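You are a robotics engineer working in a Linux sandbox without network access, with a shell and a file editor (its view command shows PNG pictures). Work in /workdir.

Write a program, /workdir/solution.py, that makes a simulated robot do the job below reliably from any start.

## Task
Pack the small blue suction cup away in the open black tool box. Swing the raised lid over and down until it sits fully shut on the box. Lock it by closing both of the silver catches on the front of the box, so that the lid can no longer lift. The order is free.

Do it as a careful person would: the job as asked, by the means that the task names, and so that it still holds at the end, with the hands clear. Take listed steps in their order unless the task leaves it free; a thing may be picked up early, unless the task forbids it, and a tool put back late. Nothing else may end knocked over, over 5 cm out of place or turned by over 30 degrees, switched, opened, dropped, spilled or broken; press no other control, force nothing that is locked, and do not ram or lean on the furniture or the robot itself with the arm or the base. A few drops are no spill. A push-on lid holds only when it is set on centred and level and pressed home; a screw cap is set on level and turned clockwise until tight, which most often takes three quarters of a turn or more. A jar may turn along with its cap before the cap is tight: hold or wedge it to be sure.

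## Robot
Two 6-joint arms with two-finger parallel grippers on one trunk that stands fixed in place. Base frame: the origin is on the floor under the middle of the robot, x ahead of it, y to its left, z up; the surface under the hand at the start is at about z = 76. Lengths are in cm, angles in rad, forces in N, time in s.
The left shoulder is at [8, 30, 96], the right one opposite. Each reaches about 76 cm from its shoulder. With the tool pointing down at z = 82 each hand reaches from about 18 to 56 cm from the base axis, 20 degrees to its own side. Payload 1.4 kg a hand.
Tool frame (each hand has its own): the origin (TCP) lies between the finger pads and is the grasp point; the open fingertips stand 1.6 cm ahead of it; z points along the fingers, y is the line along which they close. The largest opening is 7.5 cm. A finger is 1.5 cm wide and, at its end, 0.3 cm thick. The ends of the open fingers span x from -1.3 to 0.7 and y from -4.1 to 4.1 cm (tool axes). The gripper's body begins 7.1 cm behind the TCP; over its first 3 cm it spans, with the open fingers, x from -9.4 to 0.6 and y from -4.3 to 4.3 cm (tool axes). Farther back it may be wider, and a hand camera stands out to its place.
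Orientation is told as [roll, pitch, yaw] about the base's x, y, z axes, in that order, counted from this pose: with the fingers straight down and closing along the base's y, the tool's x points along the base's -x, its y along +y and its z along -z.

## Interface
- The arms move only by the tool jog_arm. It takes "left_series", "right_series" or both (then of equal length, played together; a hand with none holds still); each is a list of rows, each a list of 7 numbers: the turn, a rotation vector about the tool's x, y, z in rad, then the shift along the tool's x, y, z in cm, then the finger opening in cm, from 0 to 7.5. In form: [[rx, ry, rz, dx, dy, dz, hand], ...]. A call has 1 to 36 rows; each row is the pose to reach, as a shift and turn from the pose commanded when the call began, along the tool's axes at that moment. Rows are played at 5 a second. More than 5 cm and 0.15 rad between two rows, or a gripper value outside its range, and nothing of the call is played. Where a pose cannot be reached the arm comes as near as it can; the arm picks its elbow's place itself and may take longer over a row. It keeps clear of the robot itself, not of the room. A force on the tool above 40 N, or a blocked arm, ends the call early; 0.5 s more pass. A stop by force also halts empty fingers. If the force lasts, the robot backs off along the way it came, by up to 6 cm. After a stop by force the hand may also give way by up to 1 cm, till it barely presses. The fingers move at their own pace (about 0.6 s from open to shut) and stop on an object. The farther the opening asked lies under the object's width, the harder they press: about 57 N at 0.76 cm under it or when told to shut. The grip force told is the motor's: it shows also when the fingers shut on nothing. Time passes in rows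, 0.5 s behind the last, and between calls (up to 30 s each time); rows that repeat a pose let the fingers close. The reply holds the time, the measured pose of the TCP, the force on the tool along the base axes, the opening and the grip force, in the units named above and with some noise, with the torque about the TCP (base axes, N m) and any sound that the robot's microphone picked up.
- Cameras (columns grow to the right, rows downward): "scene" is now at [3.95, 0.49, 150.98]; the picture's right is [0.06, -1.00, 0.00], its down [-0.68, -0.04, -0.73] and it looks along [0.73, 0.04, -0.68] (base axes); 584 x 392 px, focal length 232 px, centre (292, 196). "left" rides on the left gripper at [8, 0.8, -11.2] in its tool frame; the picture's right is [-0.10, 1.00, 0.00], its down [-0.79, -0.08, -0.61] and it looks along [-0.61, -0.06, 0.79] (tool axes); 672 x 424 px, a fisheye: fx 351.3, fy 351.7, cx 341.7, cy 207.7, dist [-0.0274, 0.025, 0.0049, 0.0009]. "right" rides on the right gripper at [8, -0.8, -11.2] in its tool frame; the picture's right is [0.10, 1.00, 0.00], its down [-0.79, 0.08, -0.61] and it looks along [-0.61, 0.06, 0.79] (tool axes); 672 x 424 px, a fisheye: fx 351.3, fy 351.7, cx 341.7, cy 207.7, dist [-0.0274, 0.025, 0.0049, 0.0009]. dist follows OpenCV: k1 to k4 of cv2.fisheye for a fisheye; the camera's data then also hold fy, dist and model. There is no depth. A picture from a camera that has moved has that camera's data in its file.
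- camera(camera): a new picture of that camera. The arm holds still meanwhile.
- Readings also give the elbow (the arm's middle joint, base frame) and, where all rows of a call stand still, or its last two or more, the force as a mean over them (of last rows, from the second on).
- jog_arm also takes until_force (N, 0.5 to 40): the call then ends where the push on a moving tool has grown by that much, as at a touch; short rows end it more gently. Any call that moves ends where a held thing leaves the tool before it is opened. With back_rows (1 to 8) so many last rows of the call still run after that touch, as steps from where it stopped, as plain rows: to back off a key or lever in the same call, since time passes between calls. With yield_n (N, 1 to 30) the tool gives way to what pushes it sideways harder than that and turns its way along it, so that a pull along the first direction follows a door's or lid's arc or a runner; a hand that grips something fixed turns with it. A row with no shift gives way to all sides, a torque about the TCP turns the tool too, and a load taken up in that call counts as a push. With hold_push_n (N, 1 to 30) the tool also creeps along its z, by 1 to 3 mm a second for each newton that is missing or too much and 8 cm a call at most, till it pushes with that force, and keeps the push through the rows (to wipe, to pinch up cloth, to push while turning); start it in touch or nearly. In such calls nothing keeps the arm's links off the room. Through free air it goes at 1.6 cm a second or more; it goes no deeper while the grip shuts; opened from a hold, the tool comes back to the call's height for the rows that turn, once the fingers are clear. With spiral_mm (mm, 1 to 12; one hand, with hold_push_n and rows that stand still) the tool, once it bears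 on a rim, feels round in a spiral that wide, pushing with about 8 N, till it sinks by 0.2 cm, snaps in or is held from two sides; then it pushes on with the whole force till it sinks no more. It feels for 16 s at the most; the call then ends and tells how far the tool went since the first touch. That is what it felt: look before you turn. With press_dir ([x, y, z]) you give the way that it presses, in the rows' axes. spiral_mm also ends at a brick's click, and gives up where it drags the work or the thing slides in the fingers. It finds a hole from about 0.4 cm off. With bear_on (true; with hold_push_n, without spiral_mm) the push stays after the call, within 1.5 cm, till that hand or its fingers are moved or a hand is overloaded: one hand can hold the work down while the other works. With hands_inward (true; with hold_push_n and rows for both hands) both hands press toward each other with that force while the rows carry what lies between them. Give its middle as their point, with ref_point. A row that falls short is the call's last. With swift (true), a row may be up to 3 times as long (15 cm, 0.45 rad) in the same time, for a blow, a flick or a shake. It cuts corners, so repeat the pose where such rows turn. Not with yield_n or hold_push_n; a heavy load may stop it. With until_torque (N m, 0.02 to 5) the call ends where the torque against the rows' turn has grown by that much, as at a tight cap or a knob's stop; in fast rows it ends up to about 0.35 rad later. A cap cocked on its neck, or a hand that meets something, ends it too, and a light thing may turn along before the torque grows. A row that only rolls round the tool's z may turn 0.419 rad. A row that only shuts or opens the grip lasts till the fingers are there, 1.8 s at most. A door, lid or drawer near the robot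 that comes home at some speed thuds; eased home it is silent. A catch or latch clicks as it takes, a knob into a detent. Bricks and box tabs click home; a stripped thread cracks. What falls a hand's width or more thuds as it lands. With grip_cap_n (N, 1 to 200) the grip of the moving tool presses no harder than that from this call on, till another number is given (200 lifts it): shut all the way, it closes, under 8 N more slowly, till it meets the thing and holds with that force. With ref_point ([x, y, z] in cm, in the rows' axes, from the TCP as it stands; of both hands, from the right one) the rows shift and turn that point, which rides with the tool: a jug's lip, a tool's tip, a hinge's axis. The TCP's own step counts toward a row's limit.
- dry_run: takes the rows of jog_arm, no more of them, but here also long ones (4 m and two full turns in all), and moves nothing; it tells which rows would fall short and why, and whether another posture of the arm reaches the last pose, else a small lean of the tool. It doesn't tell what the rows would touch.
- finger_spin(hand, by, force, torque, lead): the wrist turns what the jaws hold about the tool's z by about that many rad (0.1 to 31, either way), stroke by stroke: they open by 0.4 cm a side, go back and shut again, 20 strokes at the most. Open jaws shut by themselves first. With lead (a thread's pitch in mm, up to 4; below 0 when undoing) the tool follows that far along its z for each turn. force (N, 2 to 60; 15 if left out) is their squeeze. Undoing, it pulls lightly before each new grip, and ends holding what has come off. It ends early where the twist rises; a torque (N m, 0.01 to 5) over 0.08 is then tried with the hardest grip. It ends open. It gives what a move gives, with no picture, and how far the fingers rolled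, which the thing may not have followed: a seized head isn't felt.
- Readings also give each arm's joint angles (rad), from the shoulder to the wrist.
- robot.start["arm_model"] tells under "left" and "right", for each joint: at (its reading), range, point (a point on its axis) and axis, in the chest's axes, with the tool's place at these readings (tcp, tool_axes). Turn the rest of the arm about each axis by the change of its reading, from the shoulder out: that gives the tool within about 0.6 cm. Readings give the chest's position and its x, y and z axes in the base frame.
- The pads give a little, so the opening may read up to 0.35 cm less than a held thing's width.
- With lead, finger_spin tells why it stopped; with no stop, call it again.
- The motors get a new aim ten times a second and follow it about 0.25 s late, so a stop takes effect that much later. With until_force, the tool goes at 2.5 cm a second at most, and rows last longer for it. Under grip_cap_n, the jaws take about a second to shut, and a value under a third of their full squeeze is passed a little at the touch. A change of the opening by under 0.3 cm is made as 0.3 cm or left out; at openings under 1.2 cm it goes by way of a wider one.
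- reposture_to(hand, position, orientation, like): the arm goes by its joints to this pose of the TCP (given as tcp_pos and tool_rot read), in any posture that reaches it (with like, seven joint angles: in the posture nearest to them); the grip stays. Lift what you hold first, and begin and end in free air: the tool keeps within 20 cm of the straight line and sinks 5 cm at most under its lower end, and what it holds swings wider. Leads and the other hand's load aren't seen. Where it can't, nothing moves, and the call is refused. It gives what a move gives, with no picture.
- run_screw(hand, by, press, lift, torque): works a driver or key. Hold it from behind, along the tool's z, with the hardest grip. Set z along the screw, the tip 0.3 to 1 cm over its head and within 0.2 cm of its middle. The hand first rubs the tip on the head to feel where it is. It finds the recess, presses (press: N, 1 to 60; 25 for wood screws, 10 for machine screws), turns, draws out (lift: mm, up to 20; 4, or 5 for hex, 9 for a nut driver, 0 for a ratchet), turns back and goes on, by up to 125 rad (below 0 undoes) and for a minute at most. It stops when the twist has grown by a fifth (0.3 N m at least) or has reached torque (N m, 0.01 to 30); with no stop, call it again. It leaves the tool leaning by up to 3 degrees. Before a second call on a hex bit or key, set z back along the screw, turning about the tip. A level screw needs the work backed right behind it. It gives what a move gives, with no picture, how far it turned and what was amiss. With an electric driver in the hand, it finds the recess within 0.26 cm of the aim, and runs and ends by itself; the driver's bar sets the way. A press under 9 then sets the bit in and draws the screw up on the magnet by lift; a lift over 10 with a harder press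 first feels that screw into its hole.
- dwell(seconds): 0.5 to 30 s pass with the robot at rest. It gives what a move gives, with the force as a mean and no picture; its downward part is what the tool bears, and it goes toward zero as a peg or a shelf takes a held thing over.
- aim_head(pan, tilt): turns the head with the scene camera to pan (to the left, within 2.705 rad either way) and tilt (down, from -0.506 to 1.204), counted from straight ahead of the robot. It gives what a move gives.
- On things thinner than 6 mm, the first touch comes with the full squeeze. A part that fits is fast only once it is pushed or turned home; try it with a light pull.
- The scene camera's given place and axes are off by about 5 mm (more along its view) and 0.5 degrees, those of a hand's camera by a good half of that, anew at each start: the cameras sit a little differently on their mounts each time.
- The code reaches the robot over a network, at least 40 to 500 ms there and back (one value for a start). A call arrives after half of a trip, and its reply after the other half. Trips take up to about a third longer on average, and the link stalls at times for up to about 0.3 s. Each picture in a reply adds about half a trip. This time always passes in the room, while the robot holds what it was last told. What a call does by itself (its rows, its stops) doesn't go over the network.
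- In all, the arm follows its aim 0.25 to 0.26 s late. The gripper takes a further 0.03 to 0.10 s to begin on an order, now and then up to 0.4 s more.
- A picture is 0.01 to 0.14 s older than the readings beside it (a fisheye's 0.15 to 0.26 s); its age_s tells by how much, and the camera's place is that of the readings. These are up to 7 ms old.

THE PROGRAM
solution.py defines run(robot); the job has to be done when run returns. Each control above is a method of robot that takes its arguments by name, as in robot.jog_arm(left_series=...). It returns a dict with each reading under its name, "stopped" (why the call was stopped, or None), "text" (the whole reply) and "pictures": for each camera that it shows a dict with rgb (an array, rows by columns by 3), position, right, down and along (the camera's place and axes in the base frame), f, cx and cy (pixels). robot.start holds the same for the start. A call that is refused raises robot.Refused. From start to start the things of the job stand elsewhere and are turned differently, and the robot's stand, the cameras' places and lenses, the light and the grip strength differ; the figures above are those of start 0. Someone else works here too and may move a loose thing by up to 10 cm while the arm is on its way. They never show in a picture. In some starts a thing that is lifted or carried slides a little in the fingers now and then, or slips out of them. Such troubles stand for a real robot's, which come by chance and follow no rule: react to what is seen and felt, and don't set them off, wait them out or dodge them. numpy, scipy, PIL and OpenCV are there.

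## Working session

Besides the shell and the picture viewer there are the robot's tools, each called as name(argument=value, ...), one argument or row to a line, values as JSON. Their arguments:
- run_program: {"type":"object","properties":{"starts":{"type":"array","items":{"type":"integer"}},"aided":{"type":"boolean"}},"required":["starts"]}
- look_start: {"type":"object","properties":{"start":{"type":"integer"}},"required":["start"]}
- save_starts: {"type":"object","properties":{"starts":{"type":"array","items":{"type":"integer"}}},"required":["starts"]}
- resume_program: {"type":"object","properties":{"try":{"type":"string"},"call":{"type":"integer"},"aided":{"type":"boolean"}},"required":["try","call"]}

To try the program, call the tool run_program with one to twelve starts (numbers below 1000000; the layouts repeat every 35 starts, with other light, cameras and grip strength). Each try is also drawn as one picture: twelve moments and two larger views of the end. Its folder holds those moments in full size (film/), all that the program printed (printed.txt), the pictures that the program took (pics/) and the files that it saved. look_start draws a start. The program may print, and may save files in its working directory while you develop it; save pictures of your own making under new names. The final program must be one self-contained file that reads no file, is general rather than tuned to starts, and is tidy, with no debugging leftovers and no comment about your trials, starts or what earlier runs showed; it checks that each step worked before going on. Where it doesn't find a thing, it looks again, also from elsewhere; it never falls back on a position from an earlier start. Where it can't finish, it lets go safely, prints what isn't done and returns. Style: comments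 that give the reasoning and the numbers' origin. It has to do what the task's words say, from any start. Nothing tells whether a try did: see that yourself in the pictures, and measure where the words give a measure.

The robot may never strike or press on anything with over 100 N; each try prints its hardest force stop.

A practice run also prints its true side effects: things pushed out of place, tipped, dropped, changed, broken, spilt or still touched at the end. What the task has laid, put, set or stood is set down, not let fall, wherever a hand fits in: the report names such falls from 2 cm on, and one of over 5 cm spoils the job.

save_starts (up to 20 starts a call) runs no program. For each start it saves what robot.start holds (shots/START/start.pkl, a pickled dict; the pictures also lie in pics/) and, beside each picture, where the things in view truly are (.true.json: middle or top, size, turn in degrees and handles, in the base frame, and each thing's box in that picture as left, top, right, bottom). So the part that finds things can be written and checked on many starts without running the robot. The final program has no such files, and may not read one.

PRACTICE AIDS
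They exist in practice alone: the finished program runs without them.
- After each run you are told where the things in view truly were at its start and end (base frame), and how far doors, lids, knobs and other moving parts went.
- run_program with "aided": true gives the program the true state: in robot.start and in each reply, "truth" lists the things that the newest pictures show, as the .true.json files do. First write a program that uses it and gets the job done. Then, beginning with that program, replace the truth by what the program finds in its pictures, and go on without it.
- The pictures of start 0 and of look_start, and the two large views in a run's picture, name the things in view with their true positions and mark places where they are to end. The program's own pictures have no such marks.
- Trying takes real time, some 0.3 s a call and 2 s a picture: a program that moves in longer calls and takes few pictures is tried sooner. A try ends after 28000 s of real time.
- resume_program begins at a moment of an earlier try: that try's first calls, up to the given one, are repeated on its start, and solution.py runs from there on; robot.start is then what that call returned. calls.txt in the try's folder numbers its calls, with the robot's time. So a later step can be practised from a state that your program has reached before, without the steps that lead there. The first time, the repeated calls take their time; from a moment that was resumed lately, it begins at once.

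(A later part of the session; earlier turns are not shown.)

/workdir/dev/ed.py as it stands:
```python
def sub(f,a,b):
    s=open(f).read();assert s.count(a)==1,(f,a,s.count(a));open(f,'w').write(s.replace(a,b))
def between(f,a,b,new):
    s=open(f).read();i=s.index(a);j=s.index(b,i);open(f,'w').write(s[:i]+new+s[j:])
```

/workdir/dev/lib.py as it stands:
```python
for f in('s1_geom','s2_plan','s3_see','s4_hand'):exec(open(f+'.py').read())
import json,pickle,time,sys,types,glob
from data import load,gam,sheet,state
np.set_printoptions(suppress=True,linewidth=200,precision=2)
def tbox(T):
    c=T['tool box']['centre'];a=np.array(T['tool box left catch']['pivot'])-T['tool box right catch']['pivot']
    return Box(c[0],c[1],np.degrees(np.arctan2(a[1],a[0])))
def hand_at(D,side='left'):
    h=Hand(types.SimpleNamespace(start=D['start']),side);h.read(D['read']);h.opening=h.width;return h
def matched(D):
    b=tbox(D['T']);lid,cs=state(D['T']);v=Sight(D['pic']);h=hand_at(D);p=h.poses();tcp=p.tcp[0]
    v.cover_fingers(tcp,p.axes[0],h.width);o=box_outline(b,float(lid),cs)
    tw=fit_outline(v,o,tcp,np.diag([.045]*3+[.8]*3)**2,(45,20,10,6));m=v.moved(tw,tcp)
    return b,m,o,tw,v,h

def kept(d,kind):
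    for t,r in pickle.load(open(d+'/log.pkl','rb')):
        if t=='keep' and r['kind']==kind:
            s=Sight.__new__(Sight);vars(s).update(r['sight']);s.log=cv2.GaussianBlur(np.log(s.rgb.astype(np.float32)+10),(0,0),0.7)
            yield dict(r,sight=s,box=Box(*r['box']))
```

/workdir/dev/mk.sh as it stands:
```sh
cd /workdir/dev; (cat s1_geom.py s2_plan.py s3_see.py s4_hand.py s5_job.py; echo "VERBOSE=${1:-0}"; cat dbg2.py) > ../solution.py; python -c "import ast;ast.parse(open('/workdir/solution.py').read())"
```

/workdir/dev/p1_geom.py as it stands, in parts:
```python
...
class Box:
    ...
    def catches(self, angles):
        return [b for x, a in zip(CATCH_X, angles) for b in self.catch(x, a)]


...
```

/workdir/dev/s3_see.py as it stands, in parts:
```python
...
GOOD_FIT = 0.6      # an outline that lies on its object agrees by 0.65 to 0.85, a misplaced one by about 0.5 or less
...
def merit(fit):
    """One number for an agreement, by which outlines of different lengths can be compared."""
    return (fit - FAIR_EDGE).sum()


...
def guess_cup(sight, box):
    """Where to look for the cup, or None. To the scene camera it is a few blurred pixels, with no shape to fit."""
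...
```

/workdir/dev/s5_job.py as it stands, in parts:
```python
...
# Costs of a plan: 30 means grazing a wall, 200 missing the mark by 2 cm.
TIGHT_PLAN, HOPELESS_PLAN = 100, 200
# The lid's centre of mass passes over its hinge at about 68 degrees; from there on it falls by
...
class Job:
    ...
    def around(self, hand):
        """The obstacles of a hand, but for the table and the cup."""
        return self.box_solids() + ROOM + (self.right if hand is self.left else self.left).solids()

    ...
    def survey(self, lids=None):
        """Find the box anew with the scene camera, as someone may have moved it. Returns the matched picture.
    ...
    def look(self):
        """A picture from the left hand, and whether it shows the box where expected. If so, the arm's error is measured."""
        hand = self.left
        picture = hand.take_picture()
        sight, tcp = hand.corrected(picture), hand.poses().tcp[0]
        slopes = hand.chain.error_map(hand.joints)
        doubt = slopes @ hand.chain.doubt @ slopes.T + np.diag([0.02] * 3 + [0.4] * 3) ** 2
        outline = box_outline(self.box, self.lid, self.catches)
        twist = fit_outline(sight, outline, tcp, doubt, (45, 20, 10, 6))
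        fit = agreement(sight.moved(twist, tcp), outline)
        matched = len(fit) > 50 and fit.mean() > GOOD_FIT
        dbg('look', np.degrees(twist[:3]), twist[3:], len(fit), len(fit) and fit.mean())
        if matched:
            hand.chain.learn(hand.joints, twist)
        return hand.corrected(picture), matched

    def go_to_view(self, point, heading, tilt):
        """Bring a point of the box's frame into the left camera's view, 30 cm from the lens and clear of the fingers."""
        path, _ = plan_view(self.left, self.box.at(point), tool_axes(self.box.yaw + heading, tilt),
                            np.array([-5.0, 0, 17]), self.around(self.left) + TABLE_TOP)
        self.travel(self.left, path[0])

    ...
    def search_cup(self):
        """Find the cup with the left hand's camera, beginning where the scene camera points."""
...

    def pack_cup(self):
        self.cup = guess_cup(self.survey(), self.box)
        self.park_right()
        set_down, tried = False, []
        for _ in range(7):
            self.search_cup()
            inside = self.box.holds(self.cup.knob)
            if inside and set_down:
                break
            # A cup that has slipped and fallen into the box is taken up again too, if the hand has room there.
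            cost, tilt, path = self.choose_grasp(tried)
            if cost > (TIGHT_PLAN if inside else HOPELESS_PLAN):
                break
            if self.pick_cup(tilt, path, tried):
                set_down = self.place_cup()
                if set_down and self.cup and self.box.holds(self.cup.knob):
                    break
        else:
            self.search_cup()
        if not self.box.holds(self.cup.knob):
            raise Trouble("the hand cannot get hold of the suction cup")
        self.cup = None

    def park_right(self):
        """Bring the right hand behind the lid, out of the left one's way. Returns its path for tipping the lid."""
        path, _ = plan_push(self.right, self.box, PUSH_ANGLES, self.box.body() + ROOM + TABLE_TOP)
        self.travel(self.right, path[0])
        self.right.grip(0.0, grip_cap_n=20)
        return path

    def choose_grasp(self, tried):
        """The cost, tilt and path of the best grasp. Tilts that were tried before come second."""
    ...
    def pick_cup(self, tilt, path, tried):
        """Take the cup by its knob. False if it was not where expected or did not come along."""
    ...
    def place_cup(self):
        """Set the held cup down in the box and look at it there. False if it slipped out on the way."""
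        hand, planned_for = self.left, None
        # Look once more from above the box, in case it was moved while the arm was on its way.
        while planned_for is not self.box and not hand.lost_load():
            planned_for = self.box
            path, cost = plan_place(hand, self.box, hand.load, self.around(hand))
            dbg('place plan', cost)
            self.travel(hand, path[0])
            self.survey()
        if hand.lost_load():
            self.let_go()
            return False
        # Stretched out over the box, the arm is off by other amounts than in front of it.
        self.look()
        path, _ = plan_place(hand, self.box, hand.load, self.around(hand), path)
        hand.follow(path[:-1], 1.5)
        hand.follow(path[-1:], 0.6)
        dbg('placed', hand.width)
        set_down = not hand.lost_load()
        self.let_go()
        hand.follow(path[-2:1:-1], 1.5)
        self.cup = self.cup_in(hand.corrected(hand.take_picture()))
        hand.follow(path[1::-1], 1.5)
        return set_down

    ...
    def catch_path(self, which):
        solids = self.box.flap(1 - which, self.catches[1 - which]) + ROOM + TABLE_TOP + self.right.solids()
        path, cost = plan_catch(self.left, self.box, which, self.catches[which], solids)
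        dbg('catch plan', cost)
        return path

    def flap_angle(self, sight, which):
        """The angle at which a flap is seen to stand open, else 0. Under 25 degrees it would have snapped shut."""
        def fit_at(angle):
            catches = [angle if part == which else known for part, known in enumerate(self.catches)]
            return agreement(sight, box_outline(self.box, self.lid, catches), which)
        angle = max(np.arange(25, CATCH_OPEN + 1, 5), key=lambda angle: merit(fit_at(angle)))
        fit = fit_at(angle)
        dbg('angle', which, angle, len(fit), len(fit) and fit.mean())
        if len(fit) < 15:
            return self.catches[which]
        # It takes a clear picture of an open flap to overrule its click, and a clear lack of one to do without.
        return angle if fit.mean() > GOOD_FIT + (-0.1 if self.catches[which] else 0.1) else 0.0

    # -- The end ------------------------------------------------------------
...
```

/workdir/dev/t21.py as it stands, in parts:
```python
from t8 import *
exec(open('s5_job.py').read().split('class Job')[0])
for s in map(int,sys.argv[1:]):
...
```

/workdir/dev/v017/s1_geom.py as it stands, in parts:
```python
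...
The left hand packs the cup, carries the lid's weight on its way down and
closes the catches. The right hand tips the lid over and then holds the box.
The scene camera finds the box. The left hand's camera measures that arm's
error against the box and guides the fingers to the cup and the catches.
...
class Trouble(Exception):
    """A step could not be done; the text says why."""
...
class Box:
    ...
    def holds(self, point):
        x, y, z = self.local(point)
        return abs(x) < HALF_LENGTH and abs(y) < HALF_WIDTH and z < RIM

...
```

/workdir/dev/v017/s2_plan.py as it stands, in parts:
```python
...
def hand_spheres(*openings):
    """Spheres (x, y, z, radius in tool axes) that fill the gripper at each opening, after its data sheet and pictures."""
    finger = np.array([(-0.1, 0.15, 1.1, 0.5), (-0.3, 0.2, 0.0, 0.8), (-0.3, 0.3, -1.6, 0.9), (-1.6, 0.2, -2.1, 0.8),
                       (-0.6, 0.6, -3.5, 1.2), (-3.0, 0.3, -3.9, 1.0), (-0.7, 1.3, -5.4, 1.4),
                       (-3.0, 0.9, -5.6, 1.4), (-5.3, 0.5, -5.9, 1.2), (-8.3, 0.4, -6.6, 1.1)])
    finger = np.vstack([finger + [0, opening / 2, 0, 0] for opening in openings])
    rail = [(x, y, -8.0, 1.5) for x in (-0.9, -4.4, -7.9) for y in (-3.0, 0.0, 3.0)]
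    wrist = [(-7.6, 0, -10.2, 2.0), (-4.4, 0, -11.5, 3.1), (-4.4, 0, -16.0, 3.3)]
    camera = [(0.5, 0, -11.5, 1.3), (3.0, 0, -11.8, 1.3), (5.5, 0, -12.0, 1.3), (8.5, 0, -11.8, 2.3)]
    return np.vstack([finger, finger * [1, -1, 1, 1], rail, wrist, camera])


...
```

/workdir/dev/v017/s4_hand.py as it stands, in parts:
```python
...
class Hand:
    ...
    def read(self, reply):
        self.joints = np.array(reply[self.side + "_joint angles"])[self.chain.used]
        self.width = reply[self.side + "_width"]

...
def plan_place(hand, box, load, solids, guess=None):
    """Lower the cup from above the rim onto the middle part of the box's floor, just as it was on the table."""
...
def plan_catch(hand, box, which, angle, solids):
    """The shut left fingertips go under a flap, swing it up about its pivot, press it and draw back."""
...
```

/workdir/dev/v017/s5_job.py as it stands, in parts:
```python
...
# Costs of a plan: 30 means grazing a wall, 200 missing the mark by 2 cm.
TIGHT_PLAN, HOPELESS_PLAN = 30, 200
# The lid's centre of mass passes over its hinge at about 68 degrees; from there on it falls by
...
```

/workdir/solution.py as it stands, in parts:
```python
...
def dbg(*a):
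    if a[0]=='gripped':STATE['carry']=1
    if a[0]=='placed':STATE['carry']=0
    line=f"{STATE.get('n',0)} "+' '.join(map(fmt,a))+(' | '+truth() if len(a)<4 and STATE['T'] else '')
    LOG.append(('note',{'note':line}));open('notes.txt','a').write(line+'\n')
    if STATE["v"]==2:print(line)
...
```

run_program(
  starts=[73,75,17,21],
  aided=true,
)

```text
start 73: the program ran to its end; ended at 316 s after 205 calls; force stops 0; side effects: suction cup was dropped, not set down; suction cup was let fall 17 cm into its place; picture: runs/018_start73/film.png
truly, at the start (base frame, cm): suction cup middle [42.5, 9.7, 78.1], turned -112.0 degrees; tool box middle [62.0, -5.0, 82.1], turned -180.0 degrees; tool box lid middle [62.0, -22.4, 97.9], turned to 105.0 degrees (shut 0.0, open 105.0); tool box left catch middle [73.2, 8.8, 85.4], turned to 100.0 degrees (shut 0.0, open 100.0); tool box right catch middle [50.8, 8.8, 85.4], turned to 100.0 degrees (shut 0.0, open 100.0); picture frame strut middle [62.5, -67.6, 79.8], turned to 0.0 degrees (shut -88.0, open 0.0)
truly, at the end (base frame, cm): tool box middle [62.0, -5.0, 82.2], turned 180.0 degrees; tool box lid middle [62.0, -4.7, 92.6], turned to -0.0 degrees (shut 0.0, open 105.0); tool box left catch middle [73.2, 6.2, 88.6], turned to 0.0 degrees (shut 0.0, open 100.0); tool box right catch middle [50.8, 6.2, 88.6], turned to 0.0 degrees (shut 0.0, open 100.0); picture frame strut middle [62.5, -67.6, 79.8], turned to 0.0 degrees (shut -88.0, open 0.0)
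truly, parts that move: tool box lid turns from 0 (shut) to 105 (open) degrees: 105 at the start, -0 to 105 on the way, -0 at the end; tool box left catch turns from 0 (shut) to 100 (open) degrees: 100 at the start, -0 to 100 on the way, 0 at the end; tool box right catch turns from 0 (shut) to 100 (open) degrees: 100 at the start, -0 to 100 on the way, 0 at the end; picture frame strut turns from -88 (shut) to 0 (open) degrees: 0 at the start, 0 to 0 on the way, 0 at the end; screwdriver swivel cap turns from 0 (shut) to 360 (open) degrees: -0 at the start, -0 to -0 on the way, -0 at the end

start 75: the program ran to its end; ended at 216 s after 114 calls; force stops 0; side effects: none; picture: runs/018_start75/film.png
truly, at the start (base frame, cm): suction cup middle [42.5, 24.8, 78.1], turned 174.0 degrees; tool box middle [57.0, -5.0, 82.1], turned -180.0 degrees; tool box lid middle [57.0, -22.4, 97.9], turned to 105.0 degrees (shut 0.0, open 105.0); tool box left catch middle [68.2, 8.8, 85.4], turned to 100.0 degrees (shut 0.0, open 100.0); tool box right catch middle [45.8, 8.8, 85.4], turned to 100.0 degrees (shut 0.0, open 100.0); picture frame strut middle [57.5, -67.6, 79.8], turned to 0.0 degrees (shut -88.0, open 0.0)
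truly, at the end (base frame, cm): tool box middle [57.0, -4.9, 82.2], turned 180.0 degrees; tool box lid middle [57.0, -4.5, 92.6], turned to -0.0 degrees (shut 0.0, open 105.0); tool box left catch middle [68.2, 6.3, 88.6], turned to 0.1 degrees (shut 0.0, open 100.0); tool box right catch middle [45.8, 6.4, 88.6], turned to 0.0 degrees (shut 0.0, open 100.0); picture frame strut middle [57.5, -67.6, 79.8], turned to 0.0 degrees (shut -88.0, open 0.0)
truly, parts that move: tool box lid turns from 0 (shut) to 105 (open) degrees: 105 at the start, -0 to 105 on the way, -0 at the end; tool box left catch turns from 0 (shut) to 100 (open) degrees: 100 at the start, 0.1 to 100 on the way, 0.1 at the end; tool box right catch turns from 0 (shut) to 100 (open) degrees: 100 at the start, 0 to 100 on the way, 0 at the end; picture frame strut turns from -88 (shut) to 0 (open) degrees: 0 at the start, 0 to 0 on the way, 0 at the end; screwdriver swivel cap turns from 0 (shut) to 360 (open) degrees: -0 at the start, -0 to -0 on the way, -0 at the end

start 17: the program ran to its end; ended at 257 s after 149 calls; force stops 0; side effects: none; picture: runs/018_start17/film.png
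truly, at the start (base frame, cm): suction cup middle [36.0, 16.9, 78.1], turned 147.0 degrees; tool box middle [53.8, -7.5, 82.1], turned -179.0 degrees; tool box lid middle [54.0, -24.9, 97.9], turned to 105.0 degrees (shut 0.0, open 105.0); tool box left catch middle [64.8, 6.5, 85.4], turned to 100.0 degrees (shut 0.0, open 100.0); tool box right catch middle [42.4, 6.2, 85.4], turned to 100.0 degrees (shut 0.0, open 100.0); picture frame strut middle [57.5, -67.6, 79.8], turned to 0.0 degrees (shut -88.0, open 0.0); picture frame middle [65.3, -67.6, 81.8], turned 90.0 degrees
truly, at the end (base frame, cm): tool box middle [53.8, -7.4, 82.2], turned -179.0 degrees; tool box lid middle [53.8, -7.1, 92.6], turned to -0.0 degrees (shut 0.0, open 105.0); tool box left catch middle [64.8, 3.9, 88.6], turned to 0.0 degrees (shut 0.0, open 100.0); tool box right catch middle [42.4, 3.7, 88.6], turned to 0.0 degrees (shut 0.0, open 100.0); picture frame strut middle [57.5, -67.6, 79.8], turned to 0.0 degrees (shut -88.0, open 0.0); picture frame middle [65.3, -67.6, 81.8], turned 90.0 degrees
truly, parts that move: tool box lid turns from 0 (shut) to 105 (open) degrees: 105 at the start, -0 to 105 on the way, -0 at the end; tool box left catch turns from 0 (shut) to 100 (open) degrees: 100 at the start, -0 to 100 on the way, 0 at the end; tool box right catch turns from 0 (shut) to 100 (open) degrees: 100 at the start, -0 to 100 on the way, 0 at the end; picture frame strut turns from -88 (shut) to 0 (open) degrees: 0 at the start, 0 to 0 on the way, 0 at the end; screwdriver swivel cap turns from 0 (shut) to 360 (open) degrees: -0 at the start, -0 to -0 on the way, -0 at the end

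start 21: the program ran to its end; ended at 238 s after 125 calls; force stops 0; side effects: suction cup was dropped, not set down; suction cup was let fall 10 cm into its place; picture: runs/018_start21/film.png
truly, at the start (base frame, cm): suction cup middle [36.6, 13.4, 78.1], turned 149.0 degrees; tool box middle [52.0, -5.0, 82.1], turned -180.0 degrees; tool box lid middle [52.0, -22.4, 97.9], turned to 105.0 degrees (shut 0.0, open 105.0); tool box left catch middle [63.2, 8.8, 85.4], turned to 100.0 degrees (shut 0.0, open 100.0); tool box right catch middle [40.8, 8.8, 85.4], turned to 100.0 degrees (shut 0.0, open 100.0); picture frame strut middle [52.5, -67.6, 79.8], turned to 0.0 degrees (shut -88.0, open 0.0); warming plate middle [73.5, 55.0, 79.4], turned 90.0 degrees; picture frame middle [60.3, -67.6, 81.8], turned 90.0 degrees
truly, at the end (base frame, cm): tool box middle [52.0, -4.9, 82.2], turned -180.0 degrees; tool box lid middle [52.0, -4.6, 92.6], turned to -0.0 degrees (shut 0.0, open 105.0); tool box left catch middle [63.2, 6.3, 88.6], turned to 0.1 degrees (shut 0.0, open 100.0); tool box right catch middle [40.8, 6.3, 88.6], turned to 0.0 degrees (shut 0.0, open 100.0); picture frame strut middle [52.5, -67.6, 79.8], turned to 0.0 degrees (shut -88.0, open 0.0)
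truly, parts that move: tool box lid turns from 0 (shut) to 105 (open) degrees: 105 at the start, -0 to 105 on the way, -0 at the end; tool box left catch turns from 0 (shut) to 100 (open) degrees: 100 at the start, 0.1 to 100 on the way, 0.1 at the end; tool box right catch turns from 0 (shut) to 100 (open) degrees: 100 at the start, -0 to 100 on the way, 0 at the end; picture frame strut turns from -88 (shut) to 0 (open) degrees: 0 at the start, 0 to 0 on the way, 0 at the end; screwdriver swivel cap turns from 0 (shut) to 360 (open) degrees: -0 at the start, -0 to -0 on the way, -0 at the end
```

```bash
cd /workdir/dev; python brief.py 18
```

```text
018_start17 cup- cup g40/1.65 cup cup G1.39 L1.36 DROP cup- cup- cup- cup- cup- cup- cup(lying) g30/1.83 cup(lying) cup(lying) G1.47 L1.43 P1.43 [51.4,-6.7,77.8] cup- cup- cup- cup- cup(lying) p63.9 t49.3 l4.1 <thud> l-0.0 <click> <click> a60:27:0.25 a70:27:0.64 | looks 23 min 0.0 surveys 8 min 0.74 
018_start21 cup- cup g48/1.78 cup cup G1.46 L1.46 DROP P0.00 [54.4,-6.2,78.5] cup cup- cup g30/1.94 cup cup G1.44 L1.44 P1.44 [52.3,-4.7,79.0] cup p64.0 t49.3 l3.7 <thud> l-0.0 <click> <click> a35:27:0.26 a35:27:0.38 | looks 15 min 0.5 surveys 7 min 0.78 
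018_start73 cup- cup g48/1.65 cup cup G1.42 L1.40 DROP cup- cup- cup- cup(lying) g30/56.49 cup- cup- cup- cup- cup(lying) g30/54.29 cup- cup- cup- cup- cup(lying) g40/59.12 cup- cup- cup- cup- cup(lying) g30/54.04 cup- cup- cup- cup- cup(lying) g30/59.12 cup- cup- cup- cup- cup(lying) g40/63.06 cup- cup- cup- cup- cup(lying) p64.9 t50.4 l4.5 <thud> l-0.0 <click> <click> a65:27:0.27 a70:27:0.45 | looks 43 min 0.65 surveys 12 min 0.75 
018_start75 cup- cup g40/1.53 cup cup cup- cup g48/1.41 cup cup G1.44 L1.44 DROP cup- cup- cup(lying) g0/504.34 p63.4 t49.8 l5.4 <thud> l-0.0 <click> <click> a35:27:0.26 a65:27:0.39 | looks 16 min 0.66 surveys 7 min 0.76 
```

```bash
cd /workdir/dev; export OMP_NUM_THREADS=1; cat t16.py; python t16.py 18 | cut -c1-200
```

```text
from lib import *
ims=[]
for d in sorted(glob.glob('/workdir/runs/%03d_*'%int(sys.argv[1]))):
    def best(s,b,lid,w):
        f=lambda a:agreement(s,box_outline(b,lid,[a,a]),w)
        a=max(np.arange(25,101,5),key=lambda a:merit(f(a)));F=f(a);F0=f(0.)
        return f'{a}:{len(F)}:{F.mean():.2f} m{merit(F):.1f} (shut {len(F0)}:{F0.mean():.2f} m{merit(F0):.1f})'
    K=list(kept(d,'flap'))[0];C=list(kept(d,'cup'))[0]
    print(d[-3:],'SHUT',best(K['sight'],K['box'],0.,0),'|',best(K['sight'],K['box'],0.,1),' OPEN',best(C['sight'],C['box'],105.,0),'|',best(C['sight'],C['box'],105.,1))
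    ims.append(gam(K['sight'].rgb,.7)[::-1,::-1][150:380,150:550])
sheet(ims,3)
t17 SHUT 60:27:0.25 m-4.0 (shut 27:0.80 m10.8) | 70:27:0.64 m6.6 (shut 27:0.89 m13.2)  OPEN 100:27:0.93 m14.2 (shut 22:0.16 m-5.3) | 100:13:0.80 m5.1 (shut 13:0.46 m0.8)
t21 SHUT 35:27:0.26 m-3.9 (shut 27:0.81 m11.2) | 35:27:0.38 m-0.5 (shut 27:0.65 m6.9)  OPEN 100:27:0.88 m13.0 (shut 22:0.15 m-5.5) | 100:23:0.86 m10.5 (shut 10:0.33 m-0.7)
t73 SHUT 65:27:0.27 m-3.4 (shut 27:0.88 m12.9) | 70:27:0.45 m1.3 (shut 27:0.84 m12.0)  OPEN 100:27:0.85 m12.2 (shut 18:0.26 m-2.5) | 60:1:0.85 m0.5 (shut 10:0.45 m0.5)
t75 SHUT 35:27:0.26 m-3.7 (shut 27:0.85 m12.3) | 65:27:0.39 m-0.1 (shut 27:0.83 m11.6)  OPEN 100:27:0.85 m12.1 (shut 20:0.23 m-3.3) | 100:19:0.87 m8.8 (shut 18:0.33 m-1.3)
```

View /workdir/pics/s.png

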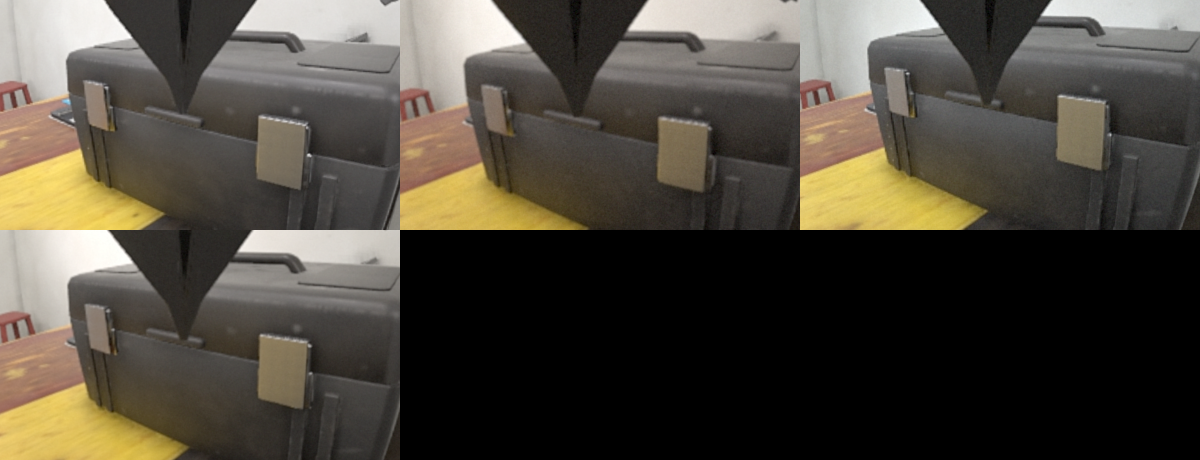

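```bash
cd /workdir/dev; export OMP_NUM_THREADS=1; python - <<'E'
from ed import *
f='s5_job.py'
sub(f,'TIGHT_PLAN, HOPELESS_PLAN = 100, 200','TIGHT_PLAN, HOPELESS_PLAN = 30, 200')
between(f,'    def pack_cup(self):','    def park_right','''    def pack_cup(self):
        """Pick and place until the cup is seen in the box. It may be moved or may slip, so there are several rounds."""
        self.cup = guess_cup(self.survey(), self.box)
        self.park_right()
        may_stay, tried = False, []
        for _ in range(7):
            self.search_cup()
            inside = self.box.holds(self.cup.knob)
            if inside and may_stay:
                break
            # A cup that has slipped and fallen into the box is set down anew, once, if the hand has room there.
            may_stay = inside
            cost, tilt, path = self.choose_grasp(tried)
            if cost > (TIGHT_PLAN if inside else HOPELESS_PLAN):
                break
            if self.pick_cup(tilt, path, tried) and self.place_cup():
                may_stay = True
                if self.cup and self.box.holds(self.cup.knob):
                    break
        else:
            self.search_cup()
        if not self.box.holds(self.cup.knob):
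            raise Trouble("the hand cannot get hold of the suction cup")
        self.cup = None

''')
sub(f,'''            path, cost = plan_place(hand, self.box, hand.load, self.around(hand))
            dbg('place plan', cost)
''','''            path, _ = plan_place(hand, self.box, hand.load, self.around(hand))
            dbg('place plan', _)
''')
sub(f,'''        path, cost = plan_catch(self.left, self.box, which, self.catches[which], solids)
        dbg('catch plan', cost)
        return path
''','''        return plan_catch(self.left, self.box, which, self.catches[which], solids)[0]
''')
sub(f,'''        # It takes a clear picture of an open flap to overrule its click, and a clear lack of one to do without.
        return angle if fit.mean() > GOOD_FIT + (-0.1 if self.catches[which] else 0.1) else 0.0
''','''        # It takes a clear lack of an open flap to do without its click, and a clear picture of one to overrule it.
        if self.catches[which]:
            return angle if fit.mean() > GOOD_FIT - 0.1 else 0.0
        return angle if fit.mean() > GOOD_FIT + 0.1 and merit(fit) > merit(fit_at(0.0)) else 0.0
''')
sub(f,'''"""A picture from the left hand, and whether it shows the box where expected. If so, the arm's error is measured."""''',
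 '''"""A picture from the left hand, and whether it shows the box. If so, it also measures the arm's error."""''')
sub(f,'''"""Bring a point of the box's frame into the left camera's view, 30 cm from the lens and clear of the fingers."""''',
 '''"""Bring a point of the box's frame into the left camera's view, 30 cm away and clear of the fingers."""''')
sub('s2_plan.py','''"""Spheres (x, y, z, radius in tool axes) that fill the gripper at each opening, after its data sheet and pictures."""''',
 '''"""Spheres (x, y, z, radius in tool axes) that fill the gripper at each opening; from data sheet and pictures."""''')
sub('s1_geom.py','''closes the catches. The right hand tips the lid over and then holds the box.
''','''closes the catches. The right hand tips the lid over from behind.
''')
E
cat > final.sh <<'E'
cd /workdir/dev; cat s1_geom.py s2_plan.py s3_see.py s4_hand.py s5_job.py | grep -v '^ *dbg(' > ../solution.py; python -c "import ast;ast.parse(open('/workdir/solution.py').read())"
E
sh final.sh; awk 'length>120{print FILENAME":"FNR": "length}' ../solution.py; grep -n 'dbg\|truth\|open(' ../solution.py; python -m pyflakes ../solution.py 2>&1 | head; python - <<'E'
import ast,re
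s=open('/workdir/solution.py').read();t=ast.parse(s)
names=set()
for n in ast.walk(t):
    if isinstance(n,(ast.FunctionDef,ast.ClassDef)):names.add(n.name)
for n in t.body:
    if isinstance(n,ast.Assign):names|={x.id for x in ast.walk(n.targets[0]) if isinstance(x,ast.Name)}
print([n for n in names if len(re.findall(r'\b'+n+r'\b',s))<2])
E
tail -c 200 ../solution.py | cat -A | tail -3; wc -l ../solution.py
```

```text
python3.13: No module named pyflakes
['run']
            job.stand_clear()$
    except (Trouble, robot.Refused) as trouble:$
        print(f"Not done: moving the hands clear ({trouble}).")$
1292 ../solution.py
```

run_program(
  starts=[105,106,107,108,109,110,111,112,113,114,115,116],
)

```text
start 105: the program ran to its end; ended at 183 s after 89 calls; force stops 0; side effects: none; picture: runs/019_start105/film.png
truly, at the start (base frame, cm): suction cup middle [56.0, 18.9, 78.1], turned -9.0 degrees; tool box middle [58.5, -2.9, 82.1], turned -178.0 degrees; tool box lid middle [59.2, -20.3, 97.9], turned to 105.0 degrees (shut 0.0, open 105.0); tool box left catch middle [69.1, 11.4, 85.4], turned to 100.0 degrees (shut 0.0, open 100.0); tool box right catch middle [46.7, 10.5, 85.4], turned to 100.0 degrees (shut 0.0, open 100.0); picture frame strut middle [57.5, -57.6, 79.8], turned to 0.0 degrees (shut -88.0, open 0.0); picture frame middle [65.3, -57.6, 81.8], turned 90.0 degrees
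truly, at the end (base frame, cm): tool box middle [58.5, -2.8, 82.2], turned -177.0 degrees; tool box lid middle [58.5, -2.4, 92.6], turned to -0.0 degrees (shut 0.0, open 105.0); tool box left catch middle [69.2, 8.9, 88.6], turned to 0.0 degrees (shut 0.0, open 100.0); tool box right catch middle [46.8, 8.0, 88.6], turned to 0.0 degrees (shut 0.0, open 100.0); picture frame strut middle [57.5, -57.6, 79.8], turned to 0.0 degrees (shut -88.0, open 0.0); picture frame middle [65.3, -57.6, 81.8], turned 90.0 degrees
truly, parts that move: tool box lid turns from 0 (shut) to 105 (open) degrees: 105 at the start, -0 to 105 on the way, -0 at the end; tool box left catch turns from 0 (shut) to 100 (open) degrees: 100 at the start, -0 to 100 on the way, 0 at the end; tool box right catch turns from 0 (shut) to 100 (open) degrees: 100 at the start, 0 to 100 on the way, 0 at the end; picture frame strut turns from -88 (shut) to 0 (open) degrees: 0 at the start, 0 to 0 on the way, 0 at the end; screwdriver swivel cap turns from 0 (shut) to 360 (open) degrees: -0 at the start, -0 to -0 on the way, -0 at the end; sprung arm of the tweezers turns from 4 (shut) to 0 (open) degrees: 4.2 at the start, 4.2 to 4.2 on the way, 4.2 at the end

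start 106: the program ran to its end; ended at 158 s after 88 calls; force stops 0; side effects: none; picture: runs/019_start106/film.png
truly, at the start (base frame, cm): suction cup middle [66.2, 9.9, 78.1], turned -54.0 degrees; tool box middle [62.0, -10.0, 82.1], turned -180.0 degrees; tool box lid middle [62.0, -27.4, 97.9], turned to 105.0 degrees (shut 0.0, open 105.0); tool box left catch middle [73.2, 3.8, 85.4], turned to 100.0 degrees (shut 0.0, open 100.0); tool box right catch middle [50.8, 3.8, 85.4], turned to 100.0 degrees (shut 0.0, open 100.0); picture frame strut middle [62.5, -72.6, 79.8], turned to 0.0 degrees (shut -88.0, open 0.0)
truly, at the end (base frame, cm): tool box middle [62.0, -10.0, 82.2], turned 180.0 degrees; tool box lid middle [62.0, -9.6, 92.6], turned to -0.0 degrees (shut 0.0, open 105.0); tool box left catch middle [73.2, 1.2, 88.6], turned to 0.0 degrees (shut 0.0, open 100.0); tool box right catch middle [50.8, 1.3, 88.6], turned to 0.0 degrees (shut 0.0, open 100.0); picture frame strut middle [62.5, -72.6, 79.8], turned to 0.0 degrees (shut -88.0, open 0.0)
truly, parts that move: tool box lid turns from 0 (shut) to 105 (open) degrees: 105 at the start, -0 to 105 on the way, -0 at the end; tool box left catch turns from 0 (shut) to 100 (open) degrees: 100 at the start, -0 to 100 on the way, 0 at the end; tool box right catch turns from 0 (shut) to 100 (open) degrees: 100 at the start, 0 to 100 on the way, 0 at the end; picture frame strut turns from -88 (shut) to 0 (open) degrees: 0 at the start, 0 to 0 on the way, 0 at the end; screwdriver swivel cap turns from 0 (shut) to 360 (open) degrees: -0 at the start, -0 to -0 on the way, -0 at the end

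start 107: the program ran to its end; ended at 183 s after 96 calls; force stops 0; side effects: none; picture: runs/019_start107/film.png
truly, at the start (base frame, cm): suction cup middle [60.2, 14.0, 78.1], turned 13.0 degrees; tool box middle [61.6, -12.7, 82.1], turned -177.0 degrees; tool box lid middle [62.5, -30.1, 97.9], turned to 105.0 degrees (shut 0.0, open 105.0); tool box left catch middle [72.1, 1.7, 85.4], turned to 100.0 degrees (shut 0.0, open 100.0); tool box right catch middle [49.7, 0.6, 85.4], turned to 100.0 degrees (shut 0.0, open 100.0)
truly, at the end (base frame, cm): tool box middle [61.5, -12.7, 82.2], turned -176.0 degrees; tool box lid middle [61.5, -12.3, 92.6], turned to -0.0 degrees (shut 0.0, open 105.0); tool box left catch middle [72.0, -0.7, 88.6], turned to 0.1 degrees (shut 0.0, open 100.0); tool box right catch middle [49.6, -2.2, 88.6], turned to 0.0 degrees (shut 0.0, open 100.0); picture frame strut middle [62.5, -67.6, 79.8], turned to 0.0 degrees (shut -88.0, open 0.0); picture frame middle [70.3, -67.6, 81.8], turned 90.0 degrees
truly, parts that move: tool box lid turns from 0 (shut) to 105 (open) degrees: 105 at the start, -0 to 105 on the way, -0 at the end; tool box left catch turns from 0 (shut) to 100 (open) degrees: 100 at the start, 0.1 to 100 on the way, 0.1 at the end; tool box right catch turns from 0 (shut) to 100 (open) degrees: 100 at the start, -0 to 100 on the way, 0 at the end; picture frame strut turns from -88 (shut) to 0 (open) degrees: 0 at the start, 0 to 0 on the way, 0 at the end; screwdriver swivel cap turns from 0 (shut) to 360 (open) degrees: -0 at the start, -0 to -0 on the way, -0 at the end

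start 108: the program ran to its end; ended at 203 s after 91 calls; force stops 0; side effects: none; picture: runs/019_start108/film.png
truly, at the start (base frame, cm): suction cup middle [42.5, 9.7, 78.1], turned -112.0 degrees; tool box middle [62.0, -5.0, 82.1], turned -180.0 degrees; tool box lid middle [62.0, -22.4, 97.9], turned to 105.0 degrees (shut 0.0, open 105.0); tool box left catch middle [73.2, 8.8, 85.4], turned to 100.0 degrees (shut 0.0, open 100.0); tool box right catch middle [50.8, 8.8, 85.4], turned to 100.0 degrees (shut 0.0, open 100.0); picture frame strut middle [62.5, -67.6, 79.8], turned to 0.0 degrees (shut -88.0, open 0.0)
truly, at the end (base frame, cm): tool box middle [62.0, -5.0, 82.2], turned 180.0 degrees; tool box lid middle [62.0, -4.6, 92.6], turned to -0.0 degrees (shut 0.0, open 105.0); tool box left catch middle [73.2, 6.3, 88.6], turned to 0.1 degrees (shut 0.0, open 100.0); tool box right catch middle [50.8, 6.3, 88.6], turned to 0.0 degrees (shut 0.0, open 100.0); picture frame strut middle [62.5, -67.6, 79.8], turned to 0.0 degrees (shut -88.0, open 0.0)
truly, parts that move: tool box lid turns from 0 (shut) to 105 (open) degrees: 105 at the start, -0 to 105 on the way, -0 at the end; tool box left catch turns from 0 (shut) to 100 (open) degrees: 100 at the start, 0.1 to 100 on the way, 0.1 at the end; tool box right catch turns from 0 (shut) to 100 (open) degrees: 100 at the start, 0 to 100 on the way, 0 at the end; picture frame strut turns from -88 (shut) to 0 (open) degrees: 0 at the start, 0 to 0 on the way, 0 at the end; screwdriver swivel cap turns from 0 (shut) to 360 (open) degrees: -0 at the start, -0 to -0 on the way, -0 at the end

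start 109: the program ran to its end; ended at 151 s after 86 calls; force stops 0; side effects: none; picture: runs/019_start109/film.png
truly, at the start (base frame, cm): suction cup middle [54.0, 23.8, 78.1], turned -73.0 degrees; tool box middle [56.7, 4.5, 82.1], turned -175.0 degrees; tool box lid middle [58.1, -12.9, 97.9], turned to 105.0 degrees (shut 0.0, open 105.0); tool box left catch middle [66.7, 19.2, 85.4], turned to 100.0 degrees (shut 0.0, open 100.0); tool box right catch middle [44.4, 17.4, 85.4], turned to 100.0 degrees (shut 0.0, open 100.0); picture frame strut middle [57.5, -67.6, 79.8], turned to 0.0 degrees (shut -88.0, open 0.0)
truly, at the end (base frame, cm): tool box middle [56.8, 4.4, 82.2], turned -176.0 degrees; tool box lid middle [56.8, 4.7, 92.6], turned to -0.0 degrees (shut 0.0, open 105.0); tool box left catch middle [67.2, 16.3, 88.6], turned to 0.0 degrees (shut 0.0, open 100.0); tool box right catch middle [44.9, 14.8, 88.6], turned to 0.0 degrees (shut 0.0, open 100.0)
truly, parts that move: tool box lid turns from 0 (shut) to 105 (open) degrees: 105 at the start, -0 to 105 on the way, -0 at the end; tool box left catch turns from 0 (shut) to 100 (open) degrees: 100 at the start, -0 to 100 on the way, 0 at the end; tool box right catch turns from 0 (shut) to 100 (open) degrees: 100 at the start, -0 to 100 on the way, 0 at the end; picture frame strut turns from -88 (shut) to 0 (open) degrees: 0 at the start, 0 to 0 on the way, 0 at the end

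start 110: the program ran to its end; ended at 158 s after 89 calls; force stops 0; side effects: none; picture: runs/019_start110/film.png
truly, at the start (base frame, cm): suction cup middle [42.5, 24.8, 78.1], turned 174.0 degrees; tool box middle [57.0, -5.0, 82.1], turned -180.0 degrees; tool box lid middle [57.0, -22.4, 97.9], turned to 105.0 degrees (shut 0.0, open 105.0); tool box left catch middle [68.2, 8.8, 85.4], turned to 100.0 degrees (shut 0.0, open 100.0); tool box right catch middle [45.8, 8.8, 85.4], turned to 100.0 degrees (shut 0.0, open 100.0); picture frame strut middle [57.5, -67.6, 79.8], turned to 0.0 degrees (shut -88.0, open 0.0)
truly, at the end (base frame, cm): tool box middle [57.0, -4.9, 82.2], turned -180.0 degrees; tool box lid middle [57.0, -4.6, 92.6], turned to -0.0 degrees (shut 0.0, open 105.0); tool box left catch middle [68.2, 6.3, 88.6], turned to -0.0 degrees (shut 0.0, open 100.0); tool box right catch middle [45.8, 6.3, 88.6], turned to 0.0 degrees (shut 0.0, open 100.0); picture frame strut middle [57.5, -67.6, 79.8], turned to 0.0 degrees (shut -88.0, open 0.0)
truly, parts that move: tool box lid turns from 0 (shut) to 105 (open) degrees: 105 at the start, -0 to 105 on the way, -0 at the end; tool box left catch turns from 0 (shut) to 100 (open) degrees: 100 at the start, -0 to 100 on the way, -0 at the end; tool box right catch turns from 0 (shut) to 100 (open) degrees: 100 at the start, -0 to 100 on the way, 0 at the end; picture frame strut turns from -88 (shut) to 0 (open) degrees: 0 at the start, 0 to 0 on the way, 0 at the end; screwdriver swivel cap turns from 0 (shut) to 360 (open) degrees: -0 at the start, -0 to -0 on the way, -0 at the end

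start 111: the program ran to its end; ended at 192 s after 88 calls; force stops 0; side effects: none; picture: runs/019_start111/film.png
truly, at the start (base frame, cm): suction cup middle [54.0, 18.7, 78.1], turned 81.0 degrees; tool box middle [57.6, -18.2, 82.1], turned -180.0 degrees; tool box lid middle [57.7, -35.6, 97.9], turned to 105.0 degrees (shut 0.0, open 105.0); tool box left catch middle [68.7, -4.3, 85.4], turned to 100.0 degrees (shut 0.0, open 100.0); tool box right catch middle [46.3, -4.4, 85.4], turned to 100.0 degrees (shut 0.0, open 100.0); warming plate middle [78.5, 50.0, 79.4], turned 90.0 degrees
truly, at the end (base frame, cm): tool box middle [57.6, -18.2, 82.2], turned -180.0 degrees; tool box lid middle [57.6, -17.8, 92.6], turned to -0.0 degrees (shut 0.0, open 105.0); tool box left catch middle [68.7, -6.9, 88.6], turned to 0.0 degrees (shut 0.0, open 100.0); tool box right catch middle [46.3, -7.0, 88.6], turned to 0.0 degrees (shut 0.0, open 100.0); picture frame strut middle [57.5, -72.6, 79.8], turned to 0.0 degrees (shut -88.0, open 0.0); picture frame middle [65.3, -72.6, 81.8], turned 90.0 degrees
truly, parts that move: tool box lid turns from 0 (shut) to 105 (open) degrees: 105 at the start, -0 to 105 on the way, -0 at the end; tool box left catch turns from 0 (shut) to 100 (open) degrees: 100 at the start, -0 to 100 on the way, 0 at the end; tool box right catch turns from 0 (shut) to 100 (open) degrees: 100 at the start, 0 to 100 on the way, 0 at the end; picture frame strut turns from -88 (shut) to 0 (open) degrees: 0 at the start, 0 to 0 on the way, 0 at the end; screwdriver swivel cap turns from 0 (shut) to 360 (open) degrees: -0 at the start, -0 to -0 on the way, -0 at the end; sprung arm of the tweezers turns from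 4 (shut) to 0 (open) degrees: 4.2 at the start, 4.2 to 4.2 on the way, 4.2 at the end

start 112: the program ran to its end; ended at 173 s after 91 calls; force stops 0; side effects: none; picture: runs/019_start112/film.png
truly, at the start (base frame, cm): suction cup middle [49.5, 13.1, 78.1], turned -16.0 degrees; tool box middle [62.4, -4.8, 82.2], turned -179.0 degrees; tool box lid middle [62.6, -22.3, 97.9], turned to 105.0 degrees (shut 0.0, open 105.0); tool box left catch middle [73.5, 9.1, 85.4], turned to 100.0 degrees (shut 0.0, open 100.0); tool box right catch middle [51.1, 8.9, 85.4], turned to 100.0 degrees (shut 0.0, open 100.0); picture frame strut middle [62.5, -67.6, 79.8], turned to 0.0 degrees (shut -88.0, open 0.0)
truly, at the end (base frame, cm): tool box middle [62.4, -4.8, 82.2], turned -179.0 degrees; tool box lid middle [62.4, -4.5, 92.6], turned to -0.0 degrees (shut 0.0, open 105.0); tool box left catch middle [73.5, 6.5, 88.6], turned to 0.1 degrees (shut 0.0, open 100.0); tool box right catch middle [51.1, 6.3, 88.6], turned to 0.0 degrees (shut 0.0, open 100.0); picture frame strut middle [62.5, -67.6, 79.8], turned to 0.0 degrees (shut -88.0, open 0.0)
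truly, parts that move: tool box lid turns from 0 (shut) to 105 (open) degrees: 105 at the start, -0 to 105 on the way, -0 at the end; tool box left catch turns from 0 (shut) to 100 (open) degrees: 100 at the start, 0.1 to 100 on the way, 0.1 at the end; tool box right catch turns from 0 (shut) to 100 (open) degrees: 100 at the start, -0 to 100 on the way, 0 at the end; picture frame strut turns from -88 (shut) to 0 (open) degrees: 0 at the start, 0 to 0 on the way, 0 at the end; screwdriver swivel cap turns from 0 (shut) to 360 (open) degrees: -0 at the start, -0 to -0 on the way, -0 at the end

start 113: the program ran to its end; ended at 158 s after 88 calls; force stops 0; side effects: none; picture: runs/019_start113/film.png
truly, at the start (base frame, cm): suction cup middle [55.1, 22.7, 78.1], turned -73.0 degrees; tool box middle [65.1, 2.9, 82.1], turned -176.0 degrees; tool box lid middle [66.2, -14.5, 97.9], turned to 105.0 degrees (shut 0.0, open 105.0); tool box left catch middle [75.4, 17.4, 85.4], turned to 100.0 degrees (shut 0.0, open 100.0); tool box right catch middle [53.1, 16.0, 85.4], turned to 100.0 degrees (shut 0.0, open 100.0); picture frame strut middle [62.5, -62.6, 79.8], turned to 0.0 degrees (shut -88.0, open 0.0)
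truly, at the end (base frame, cm): tool box middle [65.1, 2.9, 82.2], turned -177.0 degrees; tool box lid middle [65.1, 3.2, 92.6], turned to -0.0 degrees (shut 0.0, open 105.0); tool box left catch middle [75.6, 14.8, 88.6], turned to 0.1 degrees (shut 0.0, open 100.0); tool box right catch middle [53.2, 13.4, 88.6], turned to 0.0 degrees (shut 0.0, open 100.0); picture frame strut middle [62.5, -62.6, 79.8], turned to 0.0 degrees (shut -88.0, open 0.0)
truly, parts that move: tool box lid turns from 0 (shut) to 105 (open) degrees: 105 at the start, -0 to 105 on the way, -0 at the end; tool box left catch turns from 0 (shut) to 100 (open) degrees: 100 at the start, 0.1 to 100 on the way, 0.1 at the end; tool box right catch turns from 0 (shut) to 100 (open) degrees: 100 at the start, -0 to 100 on the way, 0 at the end; picture frame strut turns from -88 (shut) to 0 (open) degrees: 0 at the start, 0 to 0 on the way, 0 at the end

start 114: the program ran to its end; ended at 173 s after 87 calls; force stops 0; side effects: none; picture: runs/019_start114/film.png
truly, at the start (base frame, cm): suction cup middle [44.9, 9.4, 78.1], turned -153.0 degrees; tool box middle [52.0, -5.0, 82.1], turned -180.0 degrees; tool box lid middle [52.0, -22.4, 97.9], turned to 105.0 degrees (shut 0.0, open 105.0); tool box left catch middle [63.2, 8.8, 85.4], turned to 100.0 degrees (shut 0.0, open 100.0); tool box right catch middle [40.8, 8.8, 85.4], turned to 100.0 degrees (shut 0.0, open 100.0); picture frame strut middle [52.5, -67.6, 79.8], turned to 0.0 degrees (shut -88.0, open 0.0); warming plate middle [73.5, 55.0, 79.4], turned 90.0 degrees; picture frame middle [60.3, -67.6, 81.8], turned 90.0 degrees
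truly, at the end (base frame, cm): tool box middle [52.0, -4.9, 82.2], turned 180.0 degrees; tool box lid middle [52.0, -4.6, 92.6], turned to -0.0 degrees (shut 0.0, open 105.0); tool box left catch middle [63.2, 6.3, 88.6], turned to 0.0 degrees (shut 0.0, open 100.0); tool box right catch middle [40.8, 6.3, 88.6], turned to 0.0 degrees (shut 0.0, open 100.0); picture frame strut middle [52.5, -67.6, 79.8], turned to 0.0 degrees (shut -88.0, open 0.0)
truly, parts that move: tool box lid turns from 0 (shut) to 105 (open) degrees: 105 at the start, -0 to 105 on the way, -0 at the end; tool box left catch turns from 0 (shut) to 100 (open) degrees: 100 at the start, -0 to 100 on the way, 0 at the end; tool box right catch turns from 0 (shut) to 100 (open) degrees: 100 at the start, 0 to 100 on the way, 0 at the end; picture frame strut turns from -88 (shut) to 0 (open) degrees: 0 at the start, 0 to 0 on the way, 0 at the end; screwdriver swivel cap turns from 0 (shut) to 360 (open) degrees: -0 at the start, -0 to -0 on the way, -0 at the end

start 115: the program ran to its end; ended at 159 s after 93 calls; force stops 0; side effects: none; picture: runs/019_start115/film.png
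truly, at the start (base frame, cm): suction cup middle [40.3, 10.4, 78.1], turned 146.0 degrees; tool box middle [49.1, -13.5, 82.1], turned 176.0 degrees; tool box lid middle [48.0, -30.9, 97.9], turned to 105.0 degrees (shut 0.0, open 105.0); tool box left catch middle [61.2, -0.4, 85.4], turned to 100.0 degrees (shut 0.0, open 100.0); tool box right catch middle [38.8, 1.0, 85.4], turned to 100.0 degrees (shut 0.0, open 100.0); picture frame strut middle [52.5, -67.6, 79.8], turned to 0.0 degrees (shut -88.0, open 0.0); picture frame middle [60.3, -67.6, 81.8], turned 90.0 degrees; warming plate middle [73.5, 55.0, 79.4], turned 90.0 degrees
truly, at the end (base frame, cm): tool box middle [49.1, -13.4, 82.2], turned 176.0 degrees; tool box lid middle [49.1, -13.1, 92.6], turned to -0.0 degrees (shut 0.0, open 105.0); tool box left catch middle [61.0, -2.9, 88.6], turned to 0.1 degrees (shut 0.0, open 100.0); tool box right catch middle [38.6, -1.5, 88.6], turned to 0.0 degrees (shut 0.0, open 100.0); picture frame strut middle [52.5, -67.6, 79.8], turned to 0.0 degrees (shut -88.0, open 0.0); picture frame middle [60.3, -67.6, 81.8], turned 90.0 degrees
truly, parts that move: tool box lid turns from 0 (shut) to 105 (open) degrees: 105 at the start, -0 to 105 on the way, -0 at the end; tool box left catch turns from 0 (shut) to 100 (open) degrees: 100 at the start, 0.1 to 100 on the way, 0.1 at the end; tool box right catch turns from 0 (shut) to 100 (open) degrees: 100 at the start, -0 to 100 on the way, 0 at the end; picture frame strut turns from -88 (shut) to 0 (open) degrees: 0 at the start, 0 to 0 on the way, 0 at the end; screwdriver swivel cap turns from 0 (shut) to 360 (open) degrees: -0 at the start, -0 to -0 on the way, -0 at the end; sprung arm of the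 tweezers turns from 4 (shut) to 0 (open) degrees: 4.2 at the start, 4.2 to 4.2 on the way, 4.2 at the end

start 116: the program ran to its end; ended at 172 s after 89 calls; force stops 0; side effects: none; picture: runs/019_start116/film.png
truly, at the start (base frame, cm): suction cup middle [45.6, 25.9, 78.1], turned -2.0 degrees; tool box middle [52.7, -6.6, 82.1], turned 176.0 degrees; tool box lid middle [51.5, -24.0, 97.9], turned to 105.0 degrees (shut 0.0, open 105.0); tool box left catch middle [64.9, 6.4, 85.4], turned to 100.0 degrees (shut 0.0, open 100.0); tool box right catch middle [42.5, 8.0, 85.4], turned to 100.0 degrees (shut 0.0, open 100.0); picture frame strut middle [52.5, -67.6, 79.8], turned to 0.0 degrees (shut -88.0, open 0.0); picture frame middle [60.3, -67.6, 81.8], turned 90.0 degrees; warming plate middle [73.5, 55.0, 79.4], turned 90.0 degrees
truly, at the end (base frame, cm): tool box middle [52.7, -6.5, 82.2], turned 176.0 degrees; tool box lid middle [52.7, -6.1, 92.6], turned to -0.0 degrees (shut 0.0, open 105.0); tool box left catch middle [64.7, 3.9, 88.6], turned to 0.0 degrees (shut 0.0, open 100.0); tool box right catch middle [42.3, 5.5, 88.6], turned to 0.0 degrees (shut 0.0, open 100.0); picture frame strut middle [52.5, -67.6, 79.8], turned to 0.0 degrees (shut -88.0, open 0.0)
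truly, parts that move: tool box lid turns from 0 (shut) to 105 (open) degrees: 105 at the start, -0 to 105 on the way, -0 at the end; tool box left catch turns from 0 (shut) to 100 (open) degrees: 100 at the start, -0 to 100 on the way, 0 at the end; tool box right catch turns from 0 (shut) to 100 (open) degrees: 100 at the start, 0 to 100 on the way, 0 at the end; picture frame strut turns from -88 (shut) to 0 (open) degrees: 0 at the start, 0 to 0 on the way, 0 at the end; screwdriver swivel cap turns from 0 (shut) to 360 (open) degrees: -0 at the start, -0 to -0 on the way, -0 at the end
```

```bash
cd /workdir/runs/019_start105; ls . film; ls pics | grep png | tr '\n' ' '; sed -n '22,42p' calls.txt | cut -c1-160; grep -c thud calls.txt; cat printed.txt | head
```

```text
.:
calls.txt
film
film.png
pics
printed.txt
solution.py

film:
00_0s.png
01_14s.png
02_21s.png
03_39s.png
04_51s.png
05_64s.png
06_84s.png
07_97s.png
08_116s.png
09_141s.png
10_159s.png
11_183s.png
000_left.png 000_right.png 000_scene.png 002_scene.png 008_scene.png 012_left.png 016_left.png 021_left.png 033_scene.png 035_left.png 043_left.png 049_left.png 056_left.png 058_scene.png 076_scene.png 081_left.png 094_left.png 110_left.png 22 45.3 s jog_arm
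23 49.6 s jog_arm
24 51.0 s aim_head
25 51.3 s camera
26 55.1 s dwell
27 55.5 s camera
28 58.5 s jog_arm
29 60.2 s jog_arm
30 62.2 s jog_arm
31 63.9 s jog_arm
32 65.2 s dwell
33 65.5 s camera
34 68.0 s jog_arm
35 72.1 s jog_arm
36 75.2 s jog_arm
37 76.6 s dwell
38 76.9 s camera
39 78.6 s jog_arm
40 80.5 s jog_arm
41 84.3 s jog_arm
42 85.6 s dwell
0
```

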